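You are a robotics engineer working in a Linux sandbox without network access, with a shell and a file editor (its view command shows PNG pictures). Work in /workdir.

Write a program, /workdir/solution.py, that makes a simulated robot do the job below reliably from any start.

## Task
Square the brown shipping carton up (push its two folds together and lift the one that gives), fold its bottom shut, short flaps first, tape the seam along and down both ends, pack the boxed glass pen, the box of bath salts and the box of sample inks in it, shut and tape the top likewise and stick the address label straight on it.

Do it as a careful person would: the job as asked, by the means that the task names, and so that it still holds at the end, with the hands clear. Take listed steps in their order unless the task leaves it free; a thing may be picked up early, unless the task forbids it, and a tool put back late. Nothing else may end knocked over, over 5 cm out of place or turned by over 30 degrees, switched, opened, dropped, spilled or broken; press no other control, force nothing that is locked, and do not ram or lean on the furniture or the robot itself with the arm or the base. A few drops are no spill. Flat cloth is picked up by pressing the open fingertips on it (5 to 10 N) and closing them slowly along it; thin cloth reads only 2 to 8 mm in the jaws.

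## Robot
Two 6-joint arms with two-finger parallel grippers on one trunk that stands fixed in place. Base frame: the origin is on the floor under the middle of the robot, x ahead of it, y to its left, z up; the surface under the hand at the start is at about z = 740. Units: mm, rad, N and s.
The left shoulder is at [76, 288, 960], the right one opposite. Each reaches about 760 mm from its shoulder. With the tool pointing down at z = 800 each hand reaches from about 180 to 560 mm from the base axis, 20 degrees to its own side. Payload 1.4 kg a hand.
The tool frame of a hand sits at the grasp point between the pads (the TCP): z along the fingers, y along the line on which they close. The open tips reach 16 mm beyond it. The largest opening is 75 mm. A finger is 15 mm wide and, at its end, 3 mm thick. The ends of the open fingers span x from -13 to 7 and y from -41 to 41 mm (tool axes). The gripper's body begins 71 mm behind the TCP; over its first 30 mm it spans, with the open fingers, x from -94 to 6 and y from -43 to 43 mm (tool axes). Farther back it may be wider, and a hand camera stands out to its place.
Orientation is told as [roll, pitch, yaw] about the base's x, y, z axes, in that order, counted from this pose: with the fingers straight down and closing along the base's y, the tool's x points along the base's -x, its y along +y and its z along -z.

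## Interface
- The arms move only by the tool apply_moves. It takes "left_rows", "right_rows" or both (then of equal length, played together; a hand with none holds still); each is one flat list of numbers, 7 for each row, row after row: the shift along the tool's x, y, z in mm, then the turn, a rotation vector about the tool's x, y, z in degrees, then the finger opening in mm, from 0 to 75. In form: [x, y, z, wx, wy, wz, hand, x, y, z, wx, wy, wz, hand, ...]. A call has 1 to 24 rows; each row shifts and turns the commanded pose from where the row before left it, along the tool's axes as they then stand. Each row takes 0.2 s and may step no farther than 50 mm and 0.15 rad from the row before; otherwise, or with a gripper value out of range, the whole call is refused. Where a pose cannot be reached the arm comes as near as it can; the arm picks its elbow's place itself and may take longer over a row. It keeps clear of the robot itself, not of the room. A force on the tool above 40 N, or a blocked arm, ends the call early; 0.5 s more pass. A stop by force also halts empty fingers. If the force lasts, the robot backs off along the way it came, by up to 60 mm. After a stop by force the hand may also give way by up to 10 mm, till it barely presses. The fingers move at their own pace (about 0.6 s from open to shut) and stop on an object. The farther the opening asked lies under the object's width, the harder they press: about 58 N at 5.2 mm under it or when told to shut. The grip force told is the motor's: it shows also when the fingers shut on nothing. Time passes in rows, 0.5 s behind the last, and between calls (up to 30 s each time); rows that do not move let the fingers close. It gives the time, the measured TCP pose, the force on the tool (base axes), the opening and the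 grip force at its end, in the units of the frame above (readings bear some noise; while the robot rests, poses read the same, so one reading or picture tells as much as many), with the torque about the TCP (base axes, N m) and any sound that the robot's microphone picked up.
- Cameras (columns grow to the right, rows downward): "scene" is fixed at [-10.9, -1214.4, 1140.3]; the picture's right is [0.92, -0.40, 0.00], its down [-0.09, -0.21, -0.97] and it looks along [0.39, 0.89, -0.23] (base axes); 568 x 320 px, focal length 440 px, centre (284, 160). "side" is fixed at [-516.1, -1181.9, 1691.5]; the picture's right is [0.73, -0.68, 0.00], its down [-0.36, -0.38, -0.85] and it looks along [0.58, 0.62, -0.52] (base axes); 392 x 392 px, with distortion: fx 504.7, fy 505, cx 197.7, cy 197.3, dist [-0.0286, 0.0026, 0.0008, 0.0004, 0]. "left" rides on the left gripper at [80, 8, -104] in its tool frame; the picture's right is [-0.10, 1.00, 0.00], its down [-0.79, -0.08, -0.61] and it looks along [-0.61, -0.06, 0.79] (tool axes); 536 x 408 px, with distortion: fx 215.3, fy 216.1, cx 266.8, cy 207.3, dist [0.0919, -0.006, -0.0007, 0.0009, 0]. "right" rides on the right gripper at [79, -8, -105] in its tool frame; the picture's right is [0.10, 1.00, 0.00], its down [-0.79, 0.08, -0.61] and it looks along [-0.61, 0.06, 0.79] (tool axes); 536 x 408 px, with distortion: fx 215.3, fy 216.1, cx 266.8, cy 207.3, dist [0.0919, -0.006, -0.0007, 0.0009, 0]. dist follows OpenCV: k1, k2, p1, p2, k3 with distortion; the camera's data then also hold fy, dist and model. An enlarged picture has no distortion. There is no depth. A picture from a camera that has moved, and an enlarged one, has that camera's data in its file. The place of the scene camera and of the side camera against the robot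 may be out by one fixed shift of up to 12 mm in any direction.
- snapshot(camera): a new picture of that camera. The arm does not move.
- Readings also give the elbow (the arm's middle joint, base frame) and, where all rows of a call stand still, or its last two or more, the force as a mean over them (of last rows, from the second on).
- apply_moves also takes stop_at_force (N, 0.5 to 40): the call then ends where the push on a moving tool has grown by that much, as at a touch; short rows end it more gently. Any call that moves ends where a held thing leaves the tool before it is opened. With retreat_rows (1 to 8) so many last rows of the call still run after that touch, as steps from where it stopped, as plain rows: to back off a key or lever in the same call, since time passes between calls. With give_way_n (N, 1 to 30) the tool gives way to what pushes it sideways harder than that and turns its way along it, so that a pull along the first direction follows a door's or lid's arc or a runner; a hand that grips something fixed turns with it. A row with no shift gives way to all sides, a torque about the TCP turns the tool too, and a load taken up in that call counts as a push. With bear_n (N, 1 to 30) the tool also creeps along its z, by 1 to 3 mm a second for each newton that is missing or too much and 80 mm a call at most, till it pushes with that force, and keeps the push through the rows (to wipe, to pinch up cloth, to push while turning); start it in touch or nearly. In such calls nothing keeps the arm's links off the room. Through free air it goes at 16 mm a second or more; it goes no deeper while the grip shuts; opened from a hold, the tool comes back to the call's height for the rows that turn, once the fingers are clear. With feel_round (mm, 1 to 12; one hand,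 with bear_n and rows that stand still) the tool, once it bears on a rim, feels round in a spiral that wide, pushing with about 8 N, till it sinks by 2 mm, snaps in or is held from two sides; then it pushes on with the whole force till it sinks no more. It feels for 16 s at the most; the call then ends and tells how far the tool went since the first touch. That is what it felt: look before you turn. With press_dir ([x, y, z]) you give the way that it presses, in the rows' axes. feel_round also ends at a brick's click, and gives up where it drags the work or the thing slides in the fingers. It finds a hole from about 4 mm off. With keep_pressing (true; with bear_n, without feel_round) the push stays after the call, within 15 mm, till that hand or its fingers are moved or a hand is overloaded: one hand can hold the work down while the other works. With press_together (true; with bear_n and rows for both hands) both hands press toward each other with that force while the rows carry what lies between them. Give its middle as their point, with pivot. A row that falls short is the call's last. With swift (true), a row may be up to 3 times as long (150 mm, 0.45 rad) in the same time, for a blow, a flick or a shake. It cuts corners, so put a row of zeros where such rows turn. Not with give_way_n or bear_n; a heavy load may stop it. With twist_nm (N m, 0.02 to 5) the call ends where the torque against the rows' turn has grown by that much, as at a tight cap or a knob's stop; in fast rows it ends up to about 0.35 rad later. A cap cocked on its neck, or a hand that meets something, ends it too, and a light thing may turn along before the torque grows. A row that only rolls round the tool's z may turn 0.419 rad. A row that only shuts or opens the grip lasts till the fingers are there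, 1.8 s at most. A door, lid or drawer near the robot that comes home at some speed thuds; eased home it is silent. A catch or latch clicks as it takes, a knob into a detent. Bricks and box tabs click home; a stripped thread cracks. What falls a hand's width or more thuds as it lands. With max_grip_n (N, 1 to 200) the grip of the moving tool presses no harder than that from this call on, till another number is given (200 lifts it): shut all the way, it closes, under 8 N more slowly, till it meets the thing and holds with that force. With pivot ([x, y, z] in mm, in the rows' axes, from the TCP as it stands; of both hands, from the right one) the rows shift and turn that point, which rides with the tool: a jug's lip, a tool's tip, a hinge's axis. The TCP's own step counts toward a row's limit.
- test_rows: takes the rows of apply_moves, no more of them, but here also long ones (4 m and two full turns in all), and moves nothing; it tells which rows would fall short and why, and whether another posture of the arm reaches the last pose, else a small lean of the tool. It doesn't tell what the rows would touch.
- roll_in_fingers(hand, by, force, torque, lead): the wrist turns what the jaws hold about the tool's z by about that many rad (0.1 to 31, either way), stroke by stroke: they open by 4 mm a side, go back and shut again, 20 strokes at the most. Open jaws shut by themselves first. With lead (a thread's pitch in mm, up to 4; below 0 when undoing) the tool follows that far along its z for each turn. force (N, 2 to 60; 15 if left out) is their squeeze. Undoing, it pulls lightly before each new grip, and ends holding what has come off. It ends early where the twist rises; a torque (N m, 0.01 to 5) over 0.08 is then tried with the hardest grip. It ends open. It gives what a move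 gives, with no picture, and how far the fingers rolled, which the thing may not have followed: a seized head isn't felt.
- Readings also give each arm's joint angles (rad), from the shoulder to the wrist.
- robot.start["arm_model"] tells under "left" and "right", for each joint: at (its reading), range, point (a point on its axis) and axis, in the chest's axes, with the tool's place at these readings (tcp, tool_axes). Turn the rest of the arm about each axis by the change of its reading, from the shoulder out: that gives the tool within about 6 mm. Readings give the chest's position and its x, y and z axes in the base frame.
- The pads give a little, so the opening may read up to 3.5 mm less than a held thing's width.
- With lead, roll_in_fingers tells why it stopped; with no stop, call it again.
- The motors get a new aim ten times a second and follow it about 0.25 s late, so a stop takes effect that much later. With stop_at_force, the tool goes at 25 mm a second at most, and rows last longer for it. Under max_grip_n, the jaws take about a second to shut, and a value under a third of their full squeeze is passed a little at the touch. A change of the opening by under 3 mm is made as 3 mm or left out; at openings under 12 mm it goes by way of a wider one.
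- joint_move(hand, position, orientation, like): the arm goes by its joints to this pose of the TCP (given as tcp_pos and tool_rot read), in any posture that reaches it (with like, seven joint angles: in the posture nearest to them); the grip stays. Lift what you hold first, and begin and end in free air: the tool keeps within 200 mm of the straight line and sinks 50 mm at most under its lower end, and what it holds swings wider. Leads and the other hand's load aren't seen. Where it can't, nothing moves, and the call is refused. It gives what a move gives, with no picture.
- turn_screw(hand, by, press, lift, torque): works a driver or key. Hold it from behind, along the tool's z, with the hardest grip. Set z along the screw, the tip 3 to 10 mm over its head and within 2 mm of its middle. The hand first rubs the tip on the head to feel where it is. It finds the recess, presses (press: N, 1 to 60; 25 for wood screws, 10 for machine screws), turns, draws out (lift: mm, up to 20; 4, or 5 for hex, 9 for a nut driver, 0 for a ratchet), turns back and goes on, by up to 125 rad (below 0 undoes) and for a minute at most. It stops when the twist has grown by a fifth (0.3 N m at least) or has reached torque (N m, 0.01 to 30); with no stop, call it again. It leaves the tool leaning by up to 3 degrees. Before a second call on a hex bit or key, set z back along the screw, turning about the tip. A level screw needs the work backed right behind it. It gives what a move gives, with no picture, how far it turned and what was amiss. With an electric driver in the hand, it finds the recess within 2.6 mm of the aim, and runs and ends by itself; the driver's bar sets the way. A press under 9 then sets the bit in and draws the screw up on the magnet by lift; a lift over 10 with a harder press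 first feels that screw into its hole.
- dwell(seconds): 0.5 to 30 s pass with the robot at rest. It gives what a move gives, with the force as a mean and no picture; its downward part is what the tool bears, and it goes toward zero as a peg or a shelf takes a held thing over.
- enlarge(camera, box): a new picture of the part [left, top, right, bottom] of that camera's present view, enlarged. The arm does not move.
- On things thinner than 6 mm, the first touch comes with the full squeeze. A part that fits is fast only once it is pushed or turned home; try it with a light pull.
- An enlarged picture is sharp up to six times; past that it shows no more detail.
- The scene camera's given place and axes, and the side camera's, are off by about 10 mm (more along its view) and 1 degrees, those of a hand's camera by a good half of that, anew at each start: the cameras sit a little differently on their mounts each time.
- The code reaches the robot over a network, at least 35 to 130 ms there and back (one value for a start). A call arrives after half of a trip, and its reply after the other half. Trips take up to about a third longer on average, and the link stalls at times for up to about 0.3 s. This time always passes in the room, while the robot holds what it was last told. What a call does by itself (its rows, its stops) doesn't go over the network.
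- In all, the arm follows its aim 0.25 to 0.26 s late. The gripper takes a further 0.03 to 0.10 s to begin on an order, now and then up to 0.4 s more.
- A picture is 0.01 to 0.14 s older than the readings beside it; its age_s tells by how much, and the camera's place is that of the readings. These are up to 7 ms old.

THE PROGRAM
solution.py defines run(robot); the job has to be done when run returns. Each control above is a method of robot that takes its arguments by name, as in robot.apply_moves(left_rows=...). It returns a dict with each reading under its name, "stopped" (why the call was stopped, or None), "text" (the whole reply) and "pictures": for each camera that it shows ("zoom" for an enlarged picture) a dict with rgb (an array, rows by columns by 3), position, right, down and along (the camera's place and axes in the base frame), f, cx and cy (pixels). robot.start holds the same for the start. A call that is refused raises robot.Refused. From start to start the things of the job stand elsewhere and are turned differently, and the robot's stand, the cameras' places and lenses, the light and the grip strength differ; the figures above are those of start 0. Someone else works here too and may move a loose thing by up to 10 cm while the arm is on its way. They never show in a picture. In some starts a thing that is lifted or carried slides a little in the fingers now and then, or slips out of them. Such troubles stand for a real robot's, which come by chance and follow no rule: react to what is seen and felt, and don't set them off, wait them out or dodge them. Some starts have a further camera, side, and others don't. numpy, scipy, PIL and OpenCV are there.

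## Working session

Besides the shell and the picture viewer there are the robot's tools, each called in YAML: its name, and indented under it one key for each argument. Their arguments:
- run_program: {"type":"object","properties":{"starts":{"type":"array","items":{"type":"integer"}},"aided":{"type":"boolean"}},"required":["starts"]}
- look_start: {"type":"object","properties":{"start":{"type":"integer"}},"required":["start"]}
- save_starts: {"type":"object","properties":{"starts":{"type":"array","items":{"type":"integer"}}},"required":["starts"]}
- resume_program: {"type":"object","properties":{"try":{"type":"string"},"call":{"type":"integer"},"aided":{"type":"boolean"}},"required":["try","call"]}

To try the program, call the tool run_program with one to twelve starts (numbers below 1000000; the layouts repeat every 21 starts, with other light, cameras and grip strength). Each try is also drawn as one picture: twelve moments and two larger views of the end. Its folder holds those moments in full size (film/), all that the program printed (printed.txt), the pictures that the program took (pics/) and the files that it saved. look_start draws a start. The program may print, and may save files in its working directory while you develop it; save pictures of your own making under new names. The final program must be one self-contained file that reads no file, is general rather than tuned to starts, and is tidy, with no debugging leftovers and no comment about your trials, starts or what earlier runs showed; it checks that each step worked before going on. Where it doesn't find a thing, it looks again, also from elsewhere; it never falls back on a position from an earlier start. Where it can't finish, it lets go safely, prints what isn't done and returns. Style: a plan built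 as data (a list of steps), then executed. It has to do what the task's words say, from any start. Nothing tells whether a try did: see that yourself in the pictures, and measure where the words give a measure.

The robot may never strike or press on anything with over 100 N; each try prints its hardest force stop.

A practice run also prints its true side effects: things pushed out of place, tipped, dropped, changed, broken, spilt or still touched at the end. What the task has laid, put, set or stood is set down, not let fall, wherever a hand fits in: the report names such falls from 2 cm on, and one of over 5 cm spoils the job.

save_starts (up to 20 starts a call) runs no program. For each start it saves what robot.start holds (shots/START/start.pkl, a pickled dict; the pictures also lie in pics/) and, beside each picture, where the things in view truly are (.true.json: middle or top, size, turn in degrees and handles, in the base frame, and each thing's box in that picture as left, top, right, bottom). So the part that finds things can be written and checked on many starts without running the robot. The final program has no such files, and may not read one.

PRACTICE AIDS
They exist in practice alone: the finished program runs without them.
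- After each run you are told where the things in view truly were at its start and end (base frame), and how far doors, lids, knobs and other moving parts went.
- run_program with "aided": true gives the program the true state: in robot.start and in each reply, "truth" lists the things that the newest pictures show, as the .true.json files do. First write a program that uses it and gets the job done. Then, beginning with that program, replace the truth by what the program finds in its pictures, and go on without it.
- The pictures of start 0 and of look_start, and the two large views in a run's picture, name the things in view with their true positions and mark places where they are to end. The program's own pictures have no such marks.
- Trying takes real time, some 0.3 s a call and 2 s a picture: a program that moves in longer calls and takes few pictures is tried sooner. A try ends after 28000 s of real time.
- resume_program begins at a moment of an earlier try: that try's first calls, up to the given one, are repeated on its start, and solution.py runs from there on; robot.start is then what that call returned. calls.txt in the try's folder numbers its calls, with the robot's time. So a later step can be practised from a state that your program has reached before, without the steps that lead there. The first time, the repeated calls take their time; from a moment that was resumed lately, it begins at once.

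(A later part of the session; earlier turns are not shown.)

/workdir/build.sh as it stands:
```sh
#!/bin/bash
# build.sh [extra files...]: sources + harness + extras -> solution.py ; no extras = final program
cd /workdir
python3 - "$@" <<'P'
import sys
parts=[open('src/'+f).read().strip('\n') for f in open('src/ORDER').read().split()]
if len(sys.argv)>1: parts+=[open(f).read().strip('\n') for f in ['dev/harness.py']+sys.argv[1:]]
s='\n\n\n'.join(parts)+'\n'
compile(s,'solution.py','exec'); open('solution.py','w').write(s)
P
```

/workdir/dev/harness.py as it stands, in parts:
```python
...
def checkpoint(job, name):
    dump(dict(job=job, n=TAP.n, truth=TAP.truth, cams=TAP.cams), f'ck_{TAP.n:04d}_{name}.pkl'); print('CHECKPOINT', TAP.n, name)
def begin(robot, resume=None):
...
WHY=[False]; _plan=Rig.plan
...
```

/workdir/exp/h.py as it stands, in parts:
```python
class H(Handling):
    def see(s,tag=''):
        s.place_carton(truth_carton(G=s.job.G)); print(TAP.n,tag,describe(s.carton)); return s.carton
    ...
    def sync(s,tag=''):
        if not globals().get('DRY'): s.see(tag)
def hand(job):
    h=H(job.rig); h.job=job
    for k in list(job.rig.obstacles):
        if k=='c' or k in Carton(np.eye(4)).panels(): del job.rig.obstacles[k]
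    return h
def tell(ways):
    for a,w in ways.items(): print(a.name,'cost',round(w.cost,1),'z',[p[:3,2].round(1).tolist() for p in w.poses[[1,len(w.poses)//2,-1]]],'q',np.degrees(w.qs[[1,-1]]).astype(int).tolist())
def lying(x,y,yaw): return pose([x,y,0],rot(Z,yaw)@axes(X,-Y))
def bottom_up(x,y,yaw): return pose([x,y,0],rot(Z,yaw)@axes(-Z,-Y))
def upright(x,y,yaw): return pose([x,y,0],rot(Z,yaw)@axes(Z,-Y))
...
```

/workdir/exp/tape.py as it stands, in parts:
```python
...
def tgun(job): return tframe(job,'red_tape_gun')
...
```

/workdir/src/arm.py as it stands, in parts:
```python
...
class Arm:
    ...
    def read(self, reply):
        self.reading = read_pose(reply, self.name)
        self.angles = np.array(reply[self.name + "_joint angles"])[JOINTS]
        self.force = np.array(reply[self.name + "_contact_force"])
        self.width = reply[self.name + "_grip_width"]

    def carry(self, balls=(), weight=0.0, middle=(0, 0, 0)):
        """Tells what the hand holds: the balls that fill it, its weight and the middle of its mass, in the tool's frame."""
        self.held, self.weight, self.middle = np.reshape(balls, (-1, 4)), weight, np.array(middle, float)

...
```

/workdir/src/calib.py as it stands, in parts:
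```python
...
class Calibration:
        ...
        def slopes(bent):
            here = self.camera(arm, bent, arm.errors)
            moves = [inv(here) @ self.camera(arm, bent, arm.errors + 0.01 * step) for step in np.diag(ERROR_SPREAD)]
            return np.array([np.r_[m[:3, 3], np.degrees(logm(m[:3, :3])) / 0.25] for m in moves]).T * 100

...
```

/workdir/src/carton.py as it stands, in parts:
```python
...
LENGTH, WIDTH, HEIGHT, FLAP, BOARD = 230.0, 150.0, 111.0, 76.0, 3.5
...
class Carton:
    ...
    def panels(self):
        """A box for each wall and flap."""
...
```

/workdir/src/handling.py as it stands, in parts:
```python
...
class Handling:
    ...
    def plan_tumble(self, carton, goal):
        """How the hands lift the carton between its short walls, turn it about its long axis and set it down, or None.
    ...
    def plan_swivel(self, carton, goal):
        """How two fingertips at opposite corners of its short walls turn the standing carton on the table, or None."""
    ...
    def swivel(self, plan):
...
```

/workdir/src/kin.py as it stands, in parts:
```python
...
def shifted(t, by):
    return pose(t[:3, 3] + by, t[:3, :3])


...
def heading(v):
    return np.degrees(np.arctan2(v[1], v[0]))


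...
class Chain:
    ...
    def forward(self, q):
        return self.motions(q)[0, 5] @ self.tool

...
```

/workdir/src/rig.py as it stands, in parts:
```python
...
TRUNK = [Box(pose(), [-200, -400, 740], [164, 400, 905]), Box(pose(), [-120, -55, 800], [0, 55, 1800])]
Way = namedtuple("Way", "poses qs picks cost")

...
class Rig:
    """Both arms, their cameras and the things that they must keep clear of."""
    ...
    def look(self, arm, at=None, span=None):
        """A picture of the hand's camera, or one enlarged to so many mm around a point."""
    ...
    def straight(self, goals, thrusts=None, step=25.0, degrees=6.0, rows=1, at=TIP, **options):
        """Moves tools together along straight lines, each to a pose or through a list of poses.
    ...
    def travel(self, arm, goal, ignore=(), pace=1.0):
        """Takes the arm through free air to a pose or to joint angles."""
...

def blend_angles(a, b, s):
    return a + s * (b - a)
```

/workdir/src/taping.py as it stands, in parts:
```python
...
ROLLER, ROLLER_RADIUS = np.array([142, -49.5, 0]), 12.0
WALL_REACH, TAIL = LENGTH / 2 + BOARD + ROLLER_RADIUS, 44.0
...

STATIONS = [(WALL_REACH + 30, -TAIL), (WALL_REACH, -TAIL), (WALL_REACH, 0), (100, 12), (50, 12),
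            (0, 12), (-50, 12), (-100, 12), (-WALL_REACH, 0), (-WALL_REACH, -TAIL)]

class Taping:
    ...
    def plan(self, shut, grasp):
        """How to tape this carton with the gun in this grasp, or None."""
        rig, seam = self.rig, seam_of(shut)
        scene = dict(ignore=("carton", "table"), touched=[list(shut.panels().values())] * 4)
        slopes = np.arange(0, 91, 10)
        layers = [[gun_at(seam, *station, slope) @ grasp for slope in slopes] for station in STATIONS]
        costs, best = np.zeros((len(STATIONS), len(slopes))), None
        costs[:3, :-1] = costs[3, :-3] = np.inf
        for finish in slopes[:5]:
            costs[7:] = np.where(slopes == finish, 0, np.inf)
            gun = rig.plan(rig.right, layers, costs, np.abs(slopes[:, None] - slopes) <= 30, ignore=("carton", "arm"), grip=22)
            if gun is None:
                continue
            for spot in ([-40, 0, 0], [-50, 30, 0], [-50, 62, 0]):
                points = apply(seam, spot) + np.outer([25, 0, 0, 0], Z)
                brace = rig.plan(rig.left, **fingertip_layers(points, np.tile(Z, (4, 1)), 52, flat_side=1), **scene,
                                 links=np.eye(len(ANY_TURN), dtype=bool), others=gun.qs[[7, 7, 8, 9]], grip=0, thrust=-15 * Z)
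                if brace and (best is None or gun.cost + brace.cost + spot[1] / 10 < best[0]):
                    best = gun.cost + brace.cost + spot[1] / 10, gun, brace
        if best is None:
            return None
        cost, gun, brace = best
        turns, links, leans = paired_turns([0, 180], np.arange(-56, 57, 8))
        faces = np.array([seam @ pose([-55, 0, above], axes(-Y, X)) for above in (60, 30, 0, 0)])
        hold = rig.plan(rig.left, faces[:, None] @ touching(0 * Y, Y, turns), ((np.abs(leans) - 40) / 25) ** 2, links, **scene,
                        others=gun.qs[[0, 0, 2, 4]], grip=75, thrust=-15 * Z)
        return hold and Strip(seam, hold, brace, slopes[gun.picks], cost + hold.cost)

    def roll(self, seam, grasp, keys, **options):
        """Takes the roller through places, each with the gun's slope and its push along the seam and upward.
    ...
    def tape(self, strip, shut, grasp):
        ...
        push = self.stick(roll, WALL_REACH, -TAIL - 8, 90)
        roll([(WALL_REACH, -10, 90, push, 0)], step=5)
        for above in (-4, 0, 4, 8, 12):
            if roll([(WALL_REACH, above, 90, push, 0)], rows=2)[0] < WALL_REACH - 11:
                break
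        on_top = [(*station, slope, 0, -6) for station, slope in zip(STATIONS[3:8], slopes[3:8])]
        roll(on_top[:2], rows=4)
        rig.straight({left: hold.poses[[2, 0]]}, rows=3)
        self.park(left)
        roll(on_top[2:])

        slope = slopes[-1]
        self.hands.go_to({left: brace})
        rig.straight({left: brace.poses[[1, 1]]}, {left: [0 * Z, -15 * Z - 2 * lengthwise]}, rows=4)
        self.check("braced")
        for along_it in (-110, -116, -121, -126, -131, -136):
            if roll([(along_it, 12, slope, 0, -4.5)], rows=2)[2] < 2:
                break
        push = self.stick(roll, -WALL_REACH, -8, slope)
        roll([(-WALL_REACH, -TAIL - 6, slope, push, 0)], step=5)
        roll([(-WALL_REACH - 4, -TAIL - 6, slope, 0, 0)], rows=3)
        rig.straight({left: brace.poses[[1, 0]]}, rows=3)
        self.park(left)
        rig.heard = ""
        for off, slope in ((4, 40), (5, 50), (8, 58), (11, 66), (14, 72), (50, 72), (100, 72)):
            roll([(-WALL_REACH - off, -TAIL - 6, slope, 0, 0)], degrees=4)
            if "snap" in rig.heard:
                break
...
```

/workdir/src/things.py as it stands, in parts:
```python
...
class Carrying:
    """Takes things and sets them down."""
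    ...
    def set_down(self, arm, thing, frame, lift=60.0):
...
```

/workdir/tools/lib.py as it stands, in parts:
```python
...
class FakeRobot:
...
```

```bash
cd /workdir && cat src/cam.py src/fit.py src/calib.py; cat tools/lib.py tools/dry.py
```

```text
# ----------------------------------------------------------------------------------------------------------------------
# Pictures, and fitting models to them
# ----------------------------------------------------------------------------------------------------------------------

TINTS = {"card": ([0.22, 0.30], [0.09, 0.12]), "table": ([0, 0], [0.07, 0.09])}


class Picture:
    """One picture with its lens. Points are given in the camera's frame: x right, y down, z ahead."""

    def __init__(self, data):
        self.rgb = np.asarray(data["rgb"], np.float32)
        self.height, self.width = self.rgb.shape[:2]
        self.focal = np.array([data["f"], data.get("fy", data["f"])])
        self.centre = np.array([data["cx"], data["cy"]]) - 0.5
        self.dist = np.array(data.get("dist", np.zeros(5)), float)
        self.read = pose(data["position"], axes(data["along"], data["right"]))
        self.frame = self.read

    def project(self, points):
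        points = np.atleast_2d(points)
        xy = points[:, :2] / np.maximum(points[:, 2:], 1.0)
        xy *= np.minimum(1, 2.2 / np.maximum(np.linalg.norm(xy, axis=1, keepdims=True), 1e-9))
        x, y = xy.T
        k1, k2, p1, p2, k3 = self.dist
        r2 = x * x + y * y
        radial = 1 + r2 * (k1 + r2 * (k2 + r2 * k3))
        bent = np.column_stack([x * radial + 2 * p1 * x * y + p2 * (r2 + 2 * x * x),
                                y * radial + p1 * (r2 + 2 * y * y) + 2 * p2 * x * y])
        return bent * self.focal + self.centre

    def rays(self, pixels):
        matrix = np.array([[self.focal[0], 0, self.centre[0]], [0, self.focal[1], self.centre[1]], [0, 0, 1]])
        stop = (cv2.TERM_CRITERIA_COUNT, 20, 0)
        xy = cv2.undistortPointsIter(np.asarray(pixels, float).reshape(-1, 1, 2), matrix, self.dist, None, None, stop)
        return np.column_stack([xy.reshape(-1, 2), np.ones(len(xy))])

    def inside(self, pixels, border=2):
        return ((pixels >= border) & (pixels <= [self.width - 1 - border, self.height - 1 - border])).all(axis=-1)

    def pixels(self, points):
        """Where points of the base frame appear."""
        points = np.asarray(points, float)
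        return self.project(apply(inv(self.frame), points.reshape(-1, 3))).reshape(points.shape[:-1] + (2,))

    def on_plane(self, pixels, height):
        """The points of a level plane that these pixels show."""
        rays = self.rays(pixels) @ self.frame[:3, :3].T
        return self.frame[:3, 3] + rays * ((height - self.frame[2, 3]) / np.minimum(rays[:, 2], -1e-3))[:, None]

    def covered(self, points, pixels):
        """Which points of the camera's frame are hidden by the hand or by the other arm."""
        u, v = np.clip(pixels.round().astype(int), 0, [self.width - 1, self.height - 1]).T
        balls = apply(inv(self.frame), self.blockers[:, :3])
        rays = points / np.linalg.norm(points, axis=1, keepdims=True)
        depth = np.clip(rays @ balls.T, 0, np.linalg.norm(points, axis=1, keepdims=True))
        aside = (balls ** 2).sum(axis=1) - 2 * depth * (rays @ balls.T) + depth ** 2
        return self.own[v, u] | (aside < (self.blockers[:, 3] + 3) ** 2).any(axis=1)

    def shows(self, points):
        """Which points of the base frame are in view."""
        seen = apply(inv(self.frame), np.reshape(points, (-1, 3)))
        pixels = self.project(seen)
        return (self.inside(pixels) & (seen[:, 2] > 15) & ~self.covered(seen, pixels)).reshape(np.shape(points)[:-1])

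    def find_grey(self):
        """The colour of the bare table, or None where too little of it is in view."""
        v, u = np.mgrid[2:self.height:5, 2:self.width:5].reshape(2, -1)
        x, y, _ = self.on_plane(np.column_stack([u, v]), TABLE).T
        colours = np.log(cv2.blur(self.rgb, (5, 5))[v, u] + 4)
        tints = -np.diff(colours, axis=1)
        bare = (x > 250) & (x < 750) & (np.abs(y + 150) < 650) & ~self.own[v, u] & (colours.mean(axis=1) > 4.2)
        bare &= (np.abs(tints[:, 0] - 0.02) < 0.13) & (np.abs(tints[:, 1] - 0.08) < 0.17)
        return np.exp(np.median(colours[bare], axis=0)) if bare.sum() > 400 else None

    @cached_property
    def colour(self):
        """The picture in units of the table's colour."""
        return ((self.rgb + 4) / self.grey).astype(np.float32)

    @cached_property
    def tint(self):
        """The logarithms of red over green and of green over blue."""
        return -np.diff(np.log(cv2.GaussianBlur(self.colour, (0, 0), 0.8)), axis=2)

    @cached_property
    def warmth(self):
        return self.colour[..., 0] - self.colour[..., 2]

    def like(self, material):
        """How much each pixel has this material's tint, from 0 to 1."""
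        centre, spread = TINTS[material]
        return np.exp(-0.5 * ((((self.tint - centre) / spread) ** 2).sum(axis=2)) ** 2).astype(np.float32)


def sample(image, pixels):
    return map_coordinates(image, [pixels[..., 1], pixels[..., 0]], order=1, mode="nearest")
def solve(residuals, x, sigma, centre=None, scale=1.0, rounds=6):
    """Robust least squares with a Gaussian prior. Gives the solution and its covariance."""
    x, sigma = np.array(x, float), np.asarray(sigma, float)
    centre = np.zeros(len(x)) if centre is None else np.asarray(centre, float)
    steps = np.diag(np.minimum(sigma, 1.0) * 1e-3)
    for _ in range(rounds):
        r = residuals(x)
        jac = np.column_stack([(residuals(x + s) - r) / s.max() for s in steps])
        step = np.zeros(len(x))
        for _ in range(5):
            weight = 1 / (1 + ((r + jac @ step) / scale) ** 2) / scale ** 2 / 4
            normal = jac.T @ (jac * weight[:, None]) + np.diag(sigma ** -2.0)
            step = -np.linalg.solve(normal, jac.T @ (weight * r) + (x - centre) / sigma ** 2)
        x += step
        if np.abs(step).max() < 0.02:
            break
    return x, np.linalg.inv(normal)


def along(segments, spacing):
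    """Evenly spread places on line segments, as segment numbers and fractions."""
    counts = np.maximum(2, np.linalg.norm(segments[:, 1] - segments[:, 0], axis=1) / spacing).astype(int)
    return np.repeat(np.arange(len(segments)), counts), np.concatenate([(np.arange(n) + 0.5) / n for n in counts])


class Edges:
    """Where the edges of a model are found in a picture.

    Segments are given in the camera's frame. With sign 1 the feature is higher on the right of a segment
    as the picture shows it, with -1 on its left, with 0 on either side."""

    def __init__(self, picture, feature, segments, search, least, sign=1, spacing=5.0, hidden=None):
        self.picture = picture
        index, part = along(segments, spacing)
        a, b = segments[index, 0], segments[index, 1]
        points = a + part[:, None] * (b - a)
        pixels = picture.project(points)
        tangent = picture.project(points + 0.01 * (b - a)) - pixels
        tangent /= np.linalg.norm(tangent, axis=1, keepdims=True) + 1e-9
        normal = tangent[:, ::-1] * [-1, 1]
        seen = picture.inside(pixels, 4) & (points[:, 2] > 15)
        if hasattr(picture, "own"):
            seen &= ~picture.covered(points, pixels)
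        if hidden is not None:
            seen &= ~hidden(points, index)
        offsets = np.arange(-search - 1.5, search + 1.6, 0.5)
        line = pixels[:, None] + offsets[None, :, None] * normal[:, None]
        profile = sum(sample(feature, line + k * tangent[:, None]) for k in (-1.2, 0, 1.2)) / 3
        slope = gaussian_filter1d(profile, 1.4, axis=1, order=1) * 2
        sign = np.broadcast_to(sign, len(segments))[index, None]
        slope = np.where(sign == 0, np.abs(slope), slope * sign)
        slope[~picture.inside(line)] = 0
        peak = (slope[:, 3:-3] >= slope[:, 2:-4]) & (slope[:, 3:-3] >= slope[:, 4:-2])
        score = np.minimum(slope[:, 3:-3], 4 * least) + 0.05 * slope[:, 3:-3]
        j = np.argmax(peak * score * (1 - 0.4 * np.abs(offsets[3:-3]) / search), axis=1) + 3
        k = np.arange(len(j))
        before, here, after = slope[k, j - 1], slope[k, j], slope[k, j + 1]
        shift = offsets[j] + 0.25 * np.clip((before - after) / np.minimum(before - 2 * here + after, -1e-6), -1, 1)
        found = seen & (here > least) & peak[k, j - 3]
        self.expected = np.bincount(index[seen], minlength=len(segments))
        self.index, self.part, self.normal = index[found], part[found], normal[found]
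        self.pixels = (pixels + shift[:, None] * normal)[found]

    def residuals(self, segments):
        a, b = segments[self.index, 0], segments[self.index, 1]
        pixels = self.picture.project(a + self.part[:, None] * (b - a)) if len(a) else self.pixels
        return ((pixels - self.pixels) * self.normal).sum(axis=1)

    def support(self, segments, within=1.0):
        """For each segment, how many of its places lie on an edge."""
        return np.bincount(self.index[np.abs(self.residuals(segments)) < within], minlength=len(self.expected))


def chain_of(points):
    points = np.asarray(points, float)
    return np.stack([points[:-1], points[1:]], axis=1)
# ----------------------------------------------------------------------------------------------------------------------
# Finding the flat carton, and calibrating the arms on it
# ----------------------------------------------------------------------------------------------------------------------


def flat_outline():
    """The upper face's edges of the flat carton, clockwise from above, about the middle of its lower long wall."""
    def edge(*corners):
        return [[x, y, min(12.5, 7 + (x + 115) * 5.5 / 150)] for x, y in corners]
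    half = [edge((-111.6, 52), (-111.6, 128)), edge((-111.6, 128), (32, 128)), edge((38, 131.4), (261.8, 131.4)),
            edge((261.8, 131.4), (261.8, 55.5)), edge((32, 128), (32, 55.5)), edge((38, 55.5), (38, 131.4))]
    return np.vstack([half, np.array(half)[:, ::-1] * [1, -1, 1]])


FLAT_OUTLINE = flat_outline()
FLAT_MIDDLE = np.array([75.0, 0, 10])


def spot_flat_carton(picture, near=None):
    """Searches a picture for the flat carton. Gives its frame and how well it fits, from 0 to 1."""
    cell = 5.0
    xs, ys = np.meshgrid(np.arange(0, 900, cell), np.arange(-800, 450, cell))
    points = np.stack([xs, ys, np.full_like(xs, TABLE + 10)], axis=-1)
    card = sample(picture.like("card"), picture.pixels(points))
    votes = ((2 * card - 1) * picture.shows(points)).astype(np.float32)
    u, v = np.meshgrid(*[np.arange(-56, 57) * cell] * 2)
    best = (-1, None)
    for yaw in np.arange(-130, -49, 2.0):
        local = np.abs(np.stack([u, v], axis=-1) @ rot(Z, yaw)[:2, :2]) - [187, 130]
        outside = local.max(axis=-1)
        kernel = np.where(outside < 0, 1 + 2.0 * (outside > -25), -3.0 * (outside < 25)).astype(np.float32)
        score = cv2.filter2D(votes, -1, kernel / np.abs(kernel).sum(), borderType=cv2.BORDER_CONSTANT)
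        allowed = (xs > 230) & (xs < 720) if near is None else np.hypot(xs - near[0], ys - near[1]) < 130
        k = np.argmax(np.where(allowed, score, -1))
        if score.flat[k] > best[0]:
            best = (score.flat[k], flat(xs.flat[k], ys.flat[k], yaw) @ pose(-FLAT_MIDDLE * [1, 1, 0]))
    return best[1], best[0]


def outline_edges(picture, view, search):
    return Edges(picture, picture.warmth, apply(view, FLAT_OUTLINE), search, 0.04, spacing=6)


def fit_flat_carton(picture, frame):
    """Lays the flat carton's outline on a picture. Gives its edges and its pose for the camera, or None."""
    start, x = inv(picture.frame) @ frame, np.zeros(6)
    middle = pose(FLAT_MIDDLE)
    for search, scale in ((16, 3), (10, 2), (6, 1), (3, 0.5), (2, 0.4)):
        outline = lambda x: apply(start @ middle @ twist(x) @ inv(middle), FLAT_OUTLINE)
        edges = outline_edges(picture, start @ middle @ twist(x) @ inv(middle), search)
        if search > 8:
            keep = edges.index % 6 < 4
            edges.index, edges.part, edges.normal, edges.pixels = (a[keep] for a in (edges.index, edges.part, edges.normal, edges.pixels))
        if len(edges.index) < 40:
            return None
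        x, _ = solve(lambda x: edges.residuals(outline(x)), x, [20, 20, 12, 3, 3, 4], scale=scale)
    support = edges.support(outline(x))
    if support.sum() < 0.7 * edges.expected.sum() or (support >= 5).sum() < 7:
        return None
    return edges, start @ middle @ twist(x) @ inv(middle)


class Calibration:
    """Finds the errors of both arms, and where the flat carton lies, from pictures of it."""

    def __init__(self, rig):
        self.rig, self.views, self.places = rig, [], []

    def camera(self, arm, bent, errors):
        return arm.base(errors) @ arm.motors.forward(bent + np.radians(errors[:6])) @ arm.mount @ twist(errors[11:])

    def add(self, picture):
        """Takes a picture in, if it shows the carton well enough."""
        fit = fit_flat_carton(picture, self.carton) if self.places else None
        if fit is None:
            frame, score = spot_flat_carton(picture)
            fit = fit_flat_carton(picture, frame) if score > 0.35 else None
        if fit is None:
            return False
        seen = picture.frame @ fit[1]
        known = sum(view[0].arm is picture.arm for view in self.views) >= 2
        if not self.places or np.linalg.norm(apply(seen, FLAT_MIDDLE) - apply(self.carton, FLAT_MIDDLE)) > (14 if known else 40):
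            self.places.append([seen[0, 3], seen[1, 3], heading(seen[:, 0])])
        self.views.append((picture, fit[0], len(self.places) - 1))
        self.update()
        return True

    @property
    def carton(self):
        return flat(*self.places[-1])

    def update(self):
        n, arms = len(ERROR_SPREAD), self.rig.arms

        def residuals(arm, x):
            result = [np.zeros(0)]
            for picture, edges, place in self.views:
                if picture.arm is arm:
                    view = inv(self.camera(arm, picture.bent, x[:n])) @ flat(*x[n + 3 * place:n + 3 * place + 3])
                    result.append(edges.residuals(apply(view, FLAT_OUTLINE))[::2])
            return np.concatenate(result)

        cache = {}

        def both(x):
            parts = []
            for k, arm in enumerate(arms):
                own = np.r_[x[k * n:(k + 1) * n], x[2 * n:]]
                key = (k, own.tobytes())
                if key not in cache:
                    cache[key] = residuals(arm, own)
                parts.append(cache[key])
            return np.concatenate(parts)

        x = np.concatenate([arm.errors for arm in arms] + self.places)
        sigma = np.r_[ERROR_SPREAD, ERROR_SPREAD, [100.0] * (3 * len(self.places))]
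        centre = np.r_[np.zeros(2 * n), x[2 * n:]]
        for scale in (5, 1.5):
            x, covariance = solve(both, x, sigma, centre, scale, rounds=2)
        self.misfit = np.median(np.abs(both(x)))
        self.places = list(x[2 * n:].reshape(-1, 3))
        for k, arm in enumerate(arms):
            arm.calibrate(x[k * n:(k + 1) * n])
        for picture, _, _ in self.views:
            picture.frame = self.camera(picture.arm, picture.bent, picture.arm.errors)

    def next_view(self, arm):
        """The free posture from which another picture of the carton tells most about this arm."""
        def slopes(bent):
            here = self.camera(arm, bent, arm.errors)
            moves = [inv(here) @ self.camera(arm, bent, arm.errors + 0.01 * step) for step in np.diag(ERROR_SPREAD)]
            return np.array([np.r_[m[:3, 3], np.degrees(logm(m[:3, :3])) / 0.25] for m in moves]).T * 100

        known = np.eye(len(ERROR_SPREAD))
        for picture, _, _ in self.views:
            if picture.arm is arm:
                known += slopes(picture.bent).T @ slopes(picture.bent)
        random, middle = self.rig.random, apply(self.carton, FLAT_MIDDLE)
        eyes = random.uniform([180, middle[1] - 230, 940], [600, middle[1] + 280, 1130], (500, 3))
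        goals = [aimed(arm, eye, middle + random.normal(0, 20, 3), random.uniform(-110, 110), 14) for eye in eyes]
        qs, slack = arm.chain.inverse(goals)
        qs = qs[slack > 0]
        qs = qs[self.rig.clearance(arm, qs) > 40]
        best = (-1, None)
        for q in qs[:60]:
            corners = apply(inv(arm.chain.forward(q) @ arm.camera) @ self.carton, FLAT_OUTLINE.reshape(-1, 3))
            pixels = arm.lens.project(corners)
            if (arm.lens.inside(pixels) & (pixels[:, 1] < 290)).mean() > 0.8:
                jac = slopes(q - np.radians(arm.errors[:6]))
                best = max(best, (np.linalg.slogdet(known + jac.T @ jac)[1], q), key=lambda b: b[0])
        return best[1]


def aimed(arm, eye, at, roll=0.0, above=20.0):
    """The tool's pose that puts its camera at the eye, with a point so many degrees above the picture's middle."""
    sight = unit(np.asarray(at, float) - eye)
    ahead = unit((np.asarray(at, float) - arm.chain.points[0]) * [1, 1, 0]) + 0.6 * Z
    return pose(eye, axes(sight, np.cross(ahead, sight)) @ rot(Z, roll) @ rot(X, -above)) @ inv(arm.camera)
import pickle,sys,glob,json,os
for _f in open('/workdir/src/ORDER').read().split(): exec(compile(open('/workdir/src/'+_f).read(),_f,'exec'))
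exec(open('/workdir/dev/harness.py').read())
class FakeRobot:
    class Refused(Exception): pass
    def __init__(s,n): s.start=pickle.load(open(f'/workdir/shots/{n}/start.pkl','rb'))
def truth_of(n):
    return {SHORT(t['name']):t for f in glob.glob(f'/workdir/shots/{n}/pics/*.true.json') for t in json.load(open(f))['things']}
def carton_of(t):
    if 'c' in t: return flat(*t['c']['centre'][:2],t['c']['yaw'])
    w=t.get('c_back_wall') or t['c_right_wall']; yaw=heading(-np.array(w['axis']))-90
    T=flat(*w['pivot'][:2],yaw); return T@pose([-265 if 'c_back_wall' in t else -115,0,0])
exec(open('/workdir/exp/common.py').read())
"""dry run of solution.py on an ideal robot: python3 tools/dry.py START [truth-checkpoint glob]"""
import sys,pickle,os,glob,time
import numpy as np
os.makedirs('/tmp/dry',exist_ok=True); os.chdir('/tmp/dry')
exec(compile(open('/workdir/solution.py').read(),'solution.py','exec'))
class Dry:
    class Refused(Exception): pass
    def __init__(s,n): s.start=pickle.load(open(f'/workdir/shots/{n}/start.pkl','rb')); s.start.pop('truth',None); s.t=0
    def reply(s):
        r=dict(stopped=None,text='heard: rip, snap',time=s.t)
        for a in RIG[0].arms:
            m=a.goal-np.radians(a.errors[:6]); m=m-a.sag(m); T=a.motors.forward(m); j=np.zeros(7); j[JOINTS]=m
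            r.update({a.name+'_tcp_pos':T[:3,3],a.name+'_tool_rot':Rotation.from_matrix(T[:3,:3]@DOWN.T).as_euler('xyz'),a.name+'_joint angles':j,a.name+'_contact_force':np.zeros(3),a.name+'_torque':np.zeros(3),a.name+'_grip_width':a.grip})
        return r
    def apply_moves(s,**k): s.t+=.5+.2*len(k.get('left_rows') or k.get('right_rows'))/7; return s.reply()
    def joint_move(s,**k): return s.reply()
    def dwell(s,**k): return s.reply()
    def snapshot(s,camera): return dict(stopped=None,text='',pictures={camera:s.start['pictures'].get(camera,s.start['pictures']['scene'])})
    def enlarge(s,camera,box): return dict(stopped=None,text='',pictures={'zoom':s.start['pictures'].get(camera,s.start['pictures']['scene'])})
RIG=[]; _call=Rig.call
def call(self,*a,**k): RIG[:]=[self]; return _call(self,*a,**k)
Rig.call=call; DRY=True; t0=time.time(); d=Dry(int(sys.argv[1])); run(d); print('dry ok: robot s',round(d.t),'cpu s',round(time.time()-t0))
```

```bash
cd /workdir && python3 - <<'P'
s=open('src/taping.py').read()
a=s.index("        roll([(-WALL_REACH, -TAIL - 6, slope, push, 0)], step=5)")
s=s[:a]+'''        roll([(-WALL_REACH, -TAIL - 4, slope, push, 0)], step=5)
        rig.heard = ""
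        for slope in (46, 52, 58):
            roll([(blade_reach(slope), -TAIL - 4, slope, 3, 0)], degrees=3)
            if "snap" in rig.heard:
                break
        roll([(blade_reach(slope) - 8, -TAIL - 4, slope, 0, 0)], rows=3)
        rig.straight({left: brace.poses[[1, 0]]}, rows=3)
        rig.park(left)
        for off in (40, 80, 130):
            if "snap" not in rig.heard:
                roll([(-WALL_REACH - off, -TAIL - 4, 72, 0, 0)], degrees=4)
        rig.straight({right: shifted(right.target, 70 * Z - 25 * lengthwise)})
'''
s=s.replace("self.park(left)","rig.park(left)")
s=s.replace('''STATIONS = [''','''def blade_reach(slope):
    """Where along the seam the roller is when the gun leans on the left wall with its blade."""
    return -LENGTH / 2 - BOARD - max(ROLLER_RADIUS, 25.5 * np.sin(np.radians(slope)) - 10 * np.cos(np.radians(slope)))


STATIONS = [''')
s=s.replace("(-WALL_REACH, 0), (-WALL_REACH, -TAIL)]","(-WALL_REACH, 0), (-WALL_REACH, -TAIL), (blade_reach(50), -TAIL)]")
s=s.replace('''        costs[:3, :-1] = costs[3, :-3] = np.inf
''','''        costs[:3, :-1] = costs[3, :-3] = costs[10, slopes != 50] = np.inf
''')
s=s.replace("for finish in slopes[:5]:\n            costs[7:] =","for finish in slopes[2:5]:\n            costs[7:10] =")
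s=s.replace("[25, 0, 0, 0], Z)","[25, 0, 0, 0, 0], Z)").replace("np.tile(Z, (4, 1))","np.tile(Z, (5, 1))").replace("gun.qs[[7, 7, 8, 9]]","gun.qs[[7, 7, 8, 9, 10]]")
s=s.replace('''        scene = dict(ignore=("carton", "table"), touched=[list(shut.panels().values())] * 4)''','''        scene = dict(ignore=("carton", "table"), touched=[list(shut.panels().values())] * 5)''')
s=s.replace("        slope = slopes[-1]\n","        slope = slopes[9]\n")
open('src/taping.py','w').write(s)
s=open('src/rig.py').read()
s=s.replace('''

def blend_angles''','''
    def park(self, arm):
        """Takes an arm out of the way."""
        self.travel(arm, PARKED)


def blend_angles''')
s=s.replace('''Way = namedtuple("Way"''','''PARKED = np.array([-0.5, -0.2, 1.9, 1.2, 1.57, 0])
Way = namedtuple("Way"''')
open('src/rig.py','w').write(s)
P
python3 - <<'P'
exec(open('/workdir/tools/lib.py').read())
r=Rig(FakeRobot(4))
for a in r.arms: print(a.name,a.chain.forward(PARKED).round(2), a.chain.spins.round(2), a.chain.points, np.degrees(a.chain.low), np.degrees(a.chain.high))
P
cat /tmp/scan.py | head -60; cat exp/e20.py exp/e19.py | head -60
```

```text
left [[  -0.8   -0.5    0.2  264.7]
 [  -0.5    0.9    0.1  411.6]
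 [  -0.2   -0.    -1.  1003. ]
 [   0.     0.     0.     1. ]] [[ 0.   0.  -1. ]
 [ 0.5  0.8  0. ]
 [ 0.5  0.8  0. ]
 [ 0.5  0.8  0. ]
 [ 0.8 -0.5  0. ]
 [-0.   0.   1. ]] [[  60.1  300.   919.2]
 [  77.   289.4  960.1]
 [ 144.3  247.2 1211.9]
 [ 357.7  113.4 1225.9]
 [ 391.5   92.2 1152.1]
 [ 358.   112.9 1116.6]] [-142.3  -82.3   28.6  -85.1    4.9 -114.6] [167.3 112.3 170.4  85.1 175.1 114.6]
right [[  -0.8    0.5    0.2  264.6]
 [   0.5    0.9   -0.1 -411.6]
 [  -0.2    0.    -1.  1002.9]
 [   0.     0.     0.     1. ]] [[ 0.   0.   1. ]
 [-0.3  1.   0. ]
 [-0.3  1.   0. ]
 [-0.3  1.   0. ]
 [-1.  -0.3 -0. ]
 [-0.   0.  -1. ]] [[  60.1 -300.   919.2]
 [  79.3 -294.5  960.1]
 [ 138.3 -277.5 1216.9]
 [ 379.8 -208.1 1195.5]
 [ 417.8 -197.2 1121.6]
 [ 379.8 -207.8 1086.2]] [-142.3  -82.3   28.6  -85.1    4.9 -114.6] [167.3 112.3 170.4  85.1 175.1 114.6]
exec(open('/workdir/tools/lib.py').read())
exec(open('/workdir/exp/h.py').read())
import itertools
job=load(glob.glob('/workdir/runs/036*/ck_0270*')[0])['job']; rig=job.rig; L,R=rig.arms; gun=job.gun
for a in rig.arms: a.thrust=np.zeros(3); a.calibrate(np.zeros(len(ERROR_SPREAD)))
rig.obstacles={}; h=Handling(rig); tp=Taping(rig,h)
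GUN_BALLS=np.array([[39+33*np.cos(a),8+33*np.sin(a),z,22] for a in np.arange(8)*np.pi/4 for z in(-10,10)]+[[x,-17,0,17] for x in range(-138,-10,20)]+[[x,y,z,15] for x,y in((140,-48),(115,-28),(130,-25)) for z in(-16,16)])
def standing(x,y,yaw,end,short=0,long=0):
    c=Carton((bottom_up if end==BOTTOM else upright)(x,y,yaw))
    if end==TOP: c.flaps.update({(w,BOTTOM):90 for w in WALLS})
    c=c.rested(); c.flaps.update({(w,end):short if w in SHORT_WALLS else long for w in WALLS}); return c
def tape_cost(x,y,yaw,end,lean):
    g=gun_grasp(True,lean); R.carry(moved(inv(g),GUN_BALLS),5.6,inv(g)[:3,3]); R.grip=22
    p=tp.plan(standing(x,y,yaw,end,90,90),g); R.carry(); return p
def side_of(c,arm,walls,dirn=Y): return max(walls,key=lambda w: arm.side*c.wall(w)[:3,1]@dirn)
def fold_cost(x,y,yaw,end,kind):
    h.place_carton(standing(x,y,yaw,end,0 if kind=='s' else 90,0)); c=h.carton
    if kind=='s': p=h.plan_folding({a:((side_of(c,a,SHORT_WALLS),end),0) for a in rig.arms},np.array([0,20,40,60,80,100,120,135,150]),lambda a:np.interp(a,[0,90,130],[62,56,52]))
    else: p=h.plan_folding({a:((side_of(c,a,LONG_WALLS,X),end),-20) for a in rig.arms},np.array([0,15,30,45,60,75,90]),lambda a:np.interp(a,[0,90],[60,54]))
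    rig.obstacles={}; return p and sum(w.cost for w in p.ways.values())
f=lambda v:'  -' if v is None else '%3.0f'%min(v,999)
if __name__=='__main__':
  end=int(sys.argv[1]); t0=time.time()
  for yaw in (10,25,40,55):
    print('end',end,'yaw',yaw,'x=340,400,460,520: tape(lean0) tape(lean 12) short long')
    for y in (-130,-200,-270,-340):
        print(y,' | '.join(' '.join([f((p:=tape_cost(x,y,yaw,end,l)) and p.cost) for l in (0,12)]+[f(fold_cost(x,y,yaw,end,k)) for k in 'sl']) for x in (340,400,460,520)),flush=True)
  print(time.time()-t0)
def back_off(h,p,M):
    last=p.angles[-1]; A=np.linspace(last,0.6*last-4,5)[1:]
    h.push_flaps(p,A,M*np.array([.7,.4,.1,0]),rows=2)
    h.rig.straight({a:shifted(a.target,22*Z) for a in p.ways}); h.sync('free')
def run(robot):
    WHY[0]=True
    job=begin(robot,'031*/ck_0197*'); rig=job.rig; L,R=rig.arms; h=hand(job); t_obstacles(job); dry=globals().get('DRY')
    c=h.see()
    for w in SHORT_WALLS: h.carton.flaps[w,BOTTOM]=90
    p=h.plan_folding({L:(('back',BOTTOM),-20),R:(('front',BOTTOM),20)},np.array([0,15,30,45,60,75,90]),lambda a:np.interp(a,[0,90],[60,54])); tell(p.ways)
    h.sync()
    M=h.fold(p,lambda a:np.interp(a,[0,14,25,55,70,90],[0,350,430,430,340,260])); rig.call('dwell',seconds=10); h.note('held'); scene('long',at=c.frame[:3,3]+50*Z)
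    back_off(h,p,M); checkpoint(job,'long')
def side_of(c,arm,walls): return max(walls,key=lambda w: arm.side*c.wall(w)[1,3])
def back_off(h,p,M):
    last=p.angles[-1]; A=np.linspace(last,0.6*last-4,5)[1:]
    h.push_flaps(p,A,M*np.array([.7,.4,.1,0]),rows=2)
    h.rig.straight({a:shifted(a.target,22*Z) for a in p.ways}); h.sync('free')
def run(robot):
    WHY[0]=True
    job=begin(robot,'029*/ck_0160*'); rig=job.rig; L,R=rig.arms; h=hand(job); t_obstacles(job); dry=globals().get('DRY')
    c=h.see()
    p=h.plan_folding({a:((side_of(c,a,SHORT_WALLS),BOTTOM),0) for a in rig.arms},np.array([78,90,105,120,137]),lambda a:np.interp(a,[0,90,130],[62,56,52]))
    M=h.fold(p,lambda a:np.interp(a,[78,137],[0,150])); rig.call('dwell',seconds=12); back_off(h,p,M); checkpoint(job,'short')
    for w in SHORT_WALLS: h.carton.flaps[w,BOTTOM]=90
    p=h.plan_folding({L:(('back',BOTTOM),-20),R:(('front',BOTTOM),20)},np.array([0,15,30,45,60,75,90]),lambda a:np.interp(a,[0,90],[62,56])); tell(p.ways)
    h.sync()
    M=h.fold(p,lambda a:np.interp(a,[0,16,30,50,90],[0,380,480,480,300])); rig.call('dwell',seconds=10); h.note('held'); scene('long',at=c.frame[:3,3]+50*Z)
    back_off(h,p,M); checkpoint(job,'long')
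```

```bash
cd /workdir && cat > exp/e30.py <<'E'
def run(robot):
    WHY[0]=True
    job=begin(robot,'047*/ck_0357*'); rig=job.rig; L,R=rig.arms; h=hand(job); dry=globals().get('DRY'); c=h.see()
    k=Carrying(rig); k.set_down(R,job.gun,job.gun.frame); rig.look(R); print('gun',job.gun.frame[:3,3],heading(job.gun.frame[:,0]),tgun(job)[:3,3],heading(tgun(job)[:,0]))
    p=h.plan_swivel(c,bottom_up(425,-170,3)); tell(p.ways); h.swivel(p); h.sync('swivelled')
    for goal in (lying(425,-170,3),upright(440,-170,3)):
        p=h.plan_tumble(h.carton,goal); tell(p.ways); h.carry(p); h.sync('tumbled')
    checkpoint(job,'upright')
E
./build.sh exp/common.py exp/h.py exp/tape.py exp/e30.py && python3 tools/dry.py 4
```

```text
357  at [ 418.7 -173.9  871.4] x [0.64, -0.77, -0.0] z [-0.0, -0.0, -1.0] corner 90.2 bot(f,r,b,l) [90.3 90.  90.3 90. ] top [0.3 0.  1.9 0.9]
gun [ 456.  -535.2  769. ] 42.92207850779292 [ 454.  -532.3  868. ] 42.92207850779292
left cost 2.1 z [[0.2, -1.0, -0.1], [0.2, -1.0, -0.1], [0.2, -1.0, -0.1]] q [[31, 28, 137, -64, 43, -7], [22, 37, 118, -52, 35, -10]]
right cost 12.0 z [[0.3, 0.9, -0.3], [0.3, 0.9, -0.3], [0.3, 0.9, -0.3]] q [[-28, 51, 93, 64, 19, 59], [-36, 47, 106, 71, 24, 42]]
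left cost 7.0 z [[-0.0, -1.0, -0.1], [0.1, -1.0, -0.1], [0.3, -0.9, -0.3]] q [[23, 47, 111, -56, 22, 34], [33, 41, 138, -71, 52, -57]]
right cost 9.2 z [[0.3, 0.9, -0.3], [0.3, 0.9, -0.3], [0.3, 0.9, -0.3]] q [[-24, 41, 94, 62, 18, -63], [-26, 52, 89, 64, 19, -72]]
left cost 12.7 z [[-0.1, -1.0, -0.2], [0.0, -1.0, -0.2], [0.4, -0.9, -0.3]] q [[23, 54, 103, -37, 19, 17], [34, 42, 135, -65, 59, -59]]
right cost 10.0 z [[0.3, 0.9, -0.3], [0.3, 0.9, -0.3], [0.3, 0.9, -0.3]] q [[-24, 48, 96, 53, 18, -63], [-25, 57, 85, 61, 18, -69]]
CHECKPOINT 388 upright
dry ok: robot s 66 cpu s 2
```

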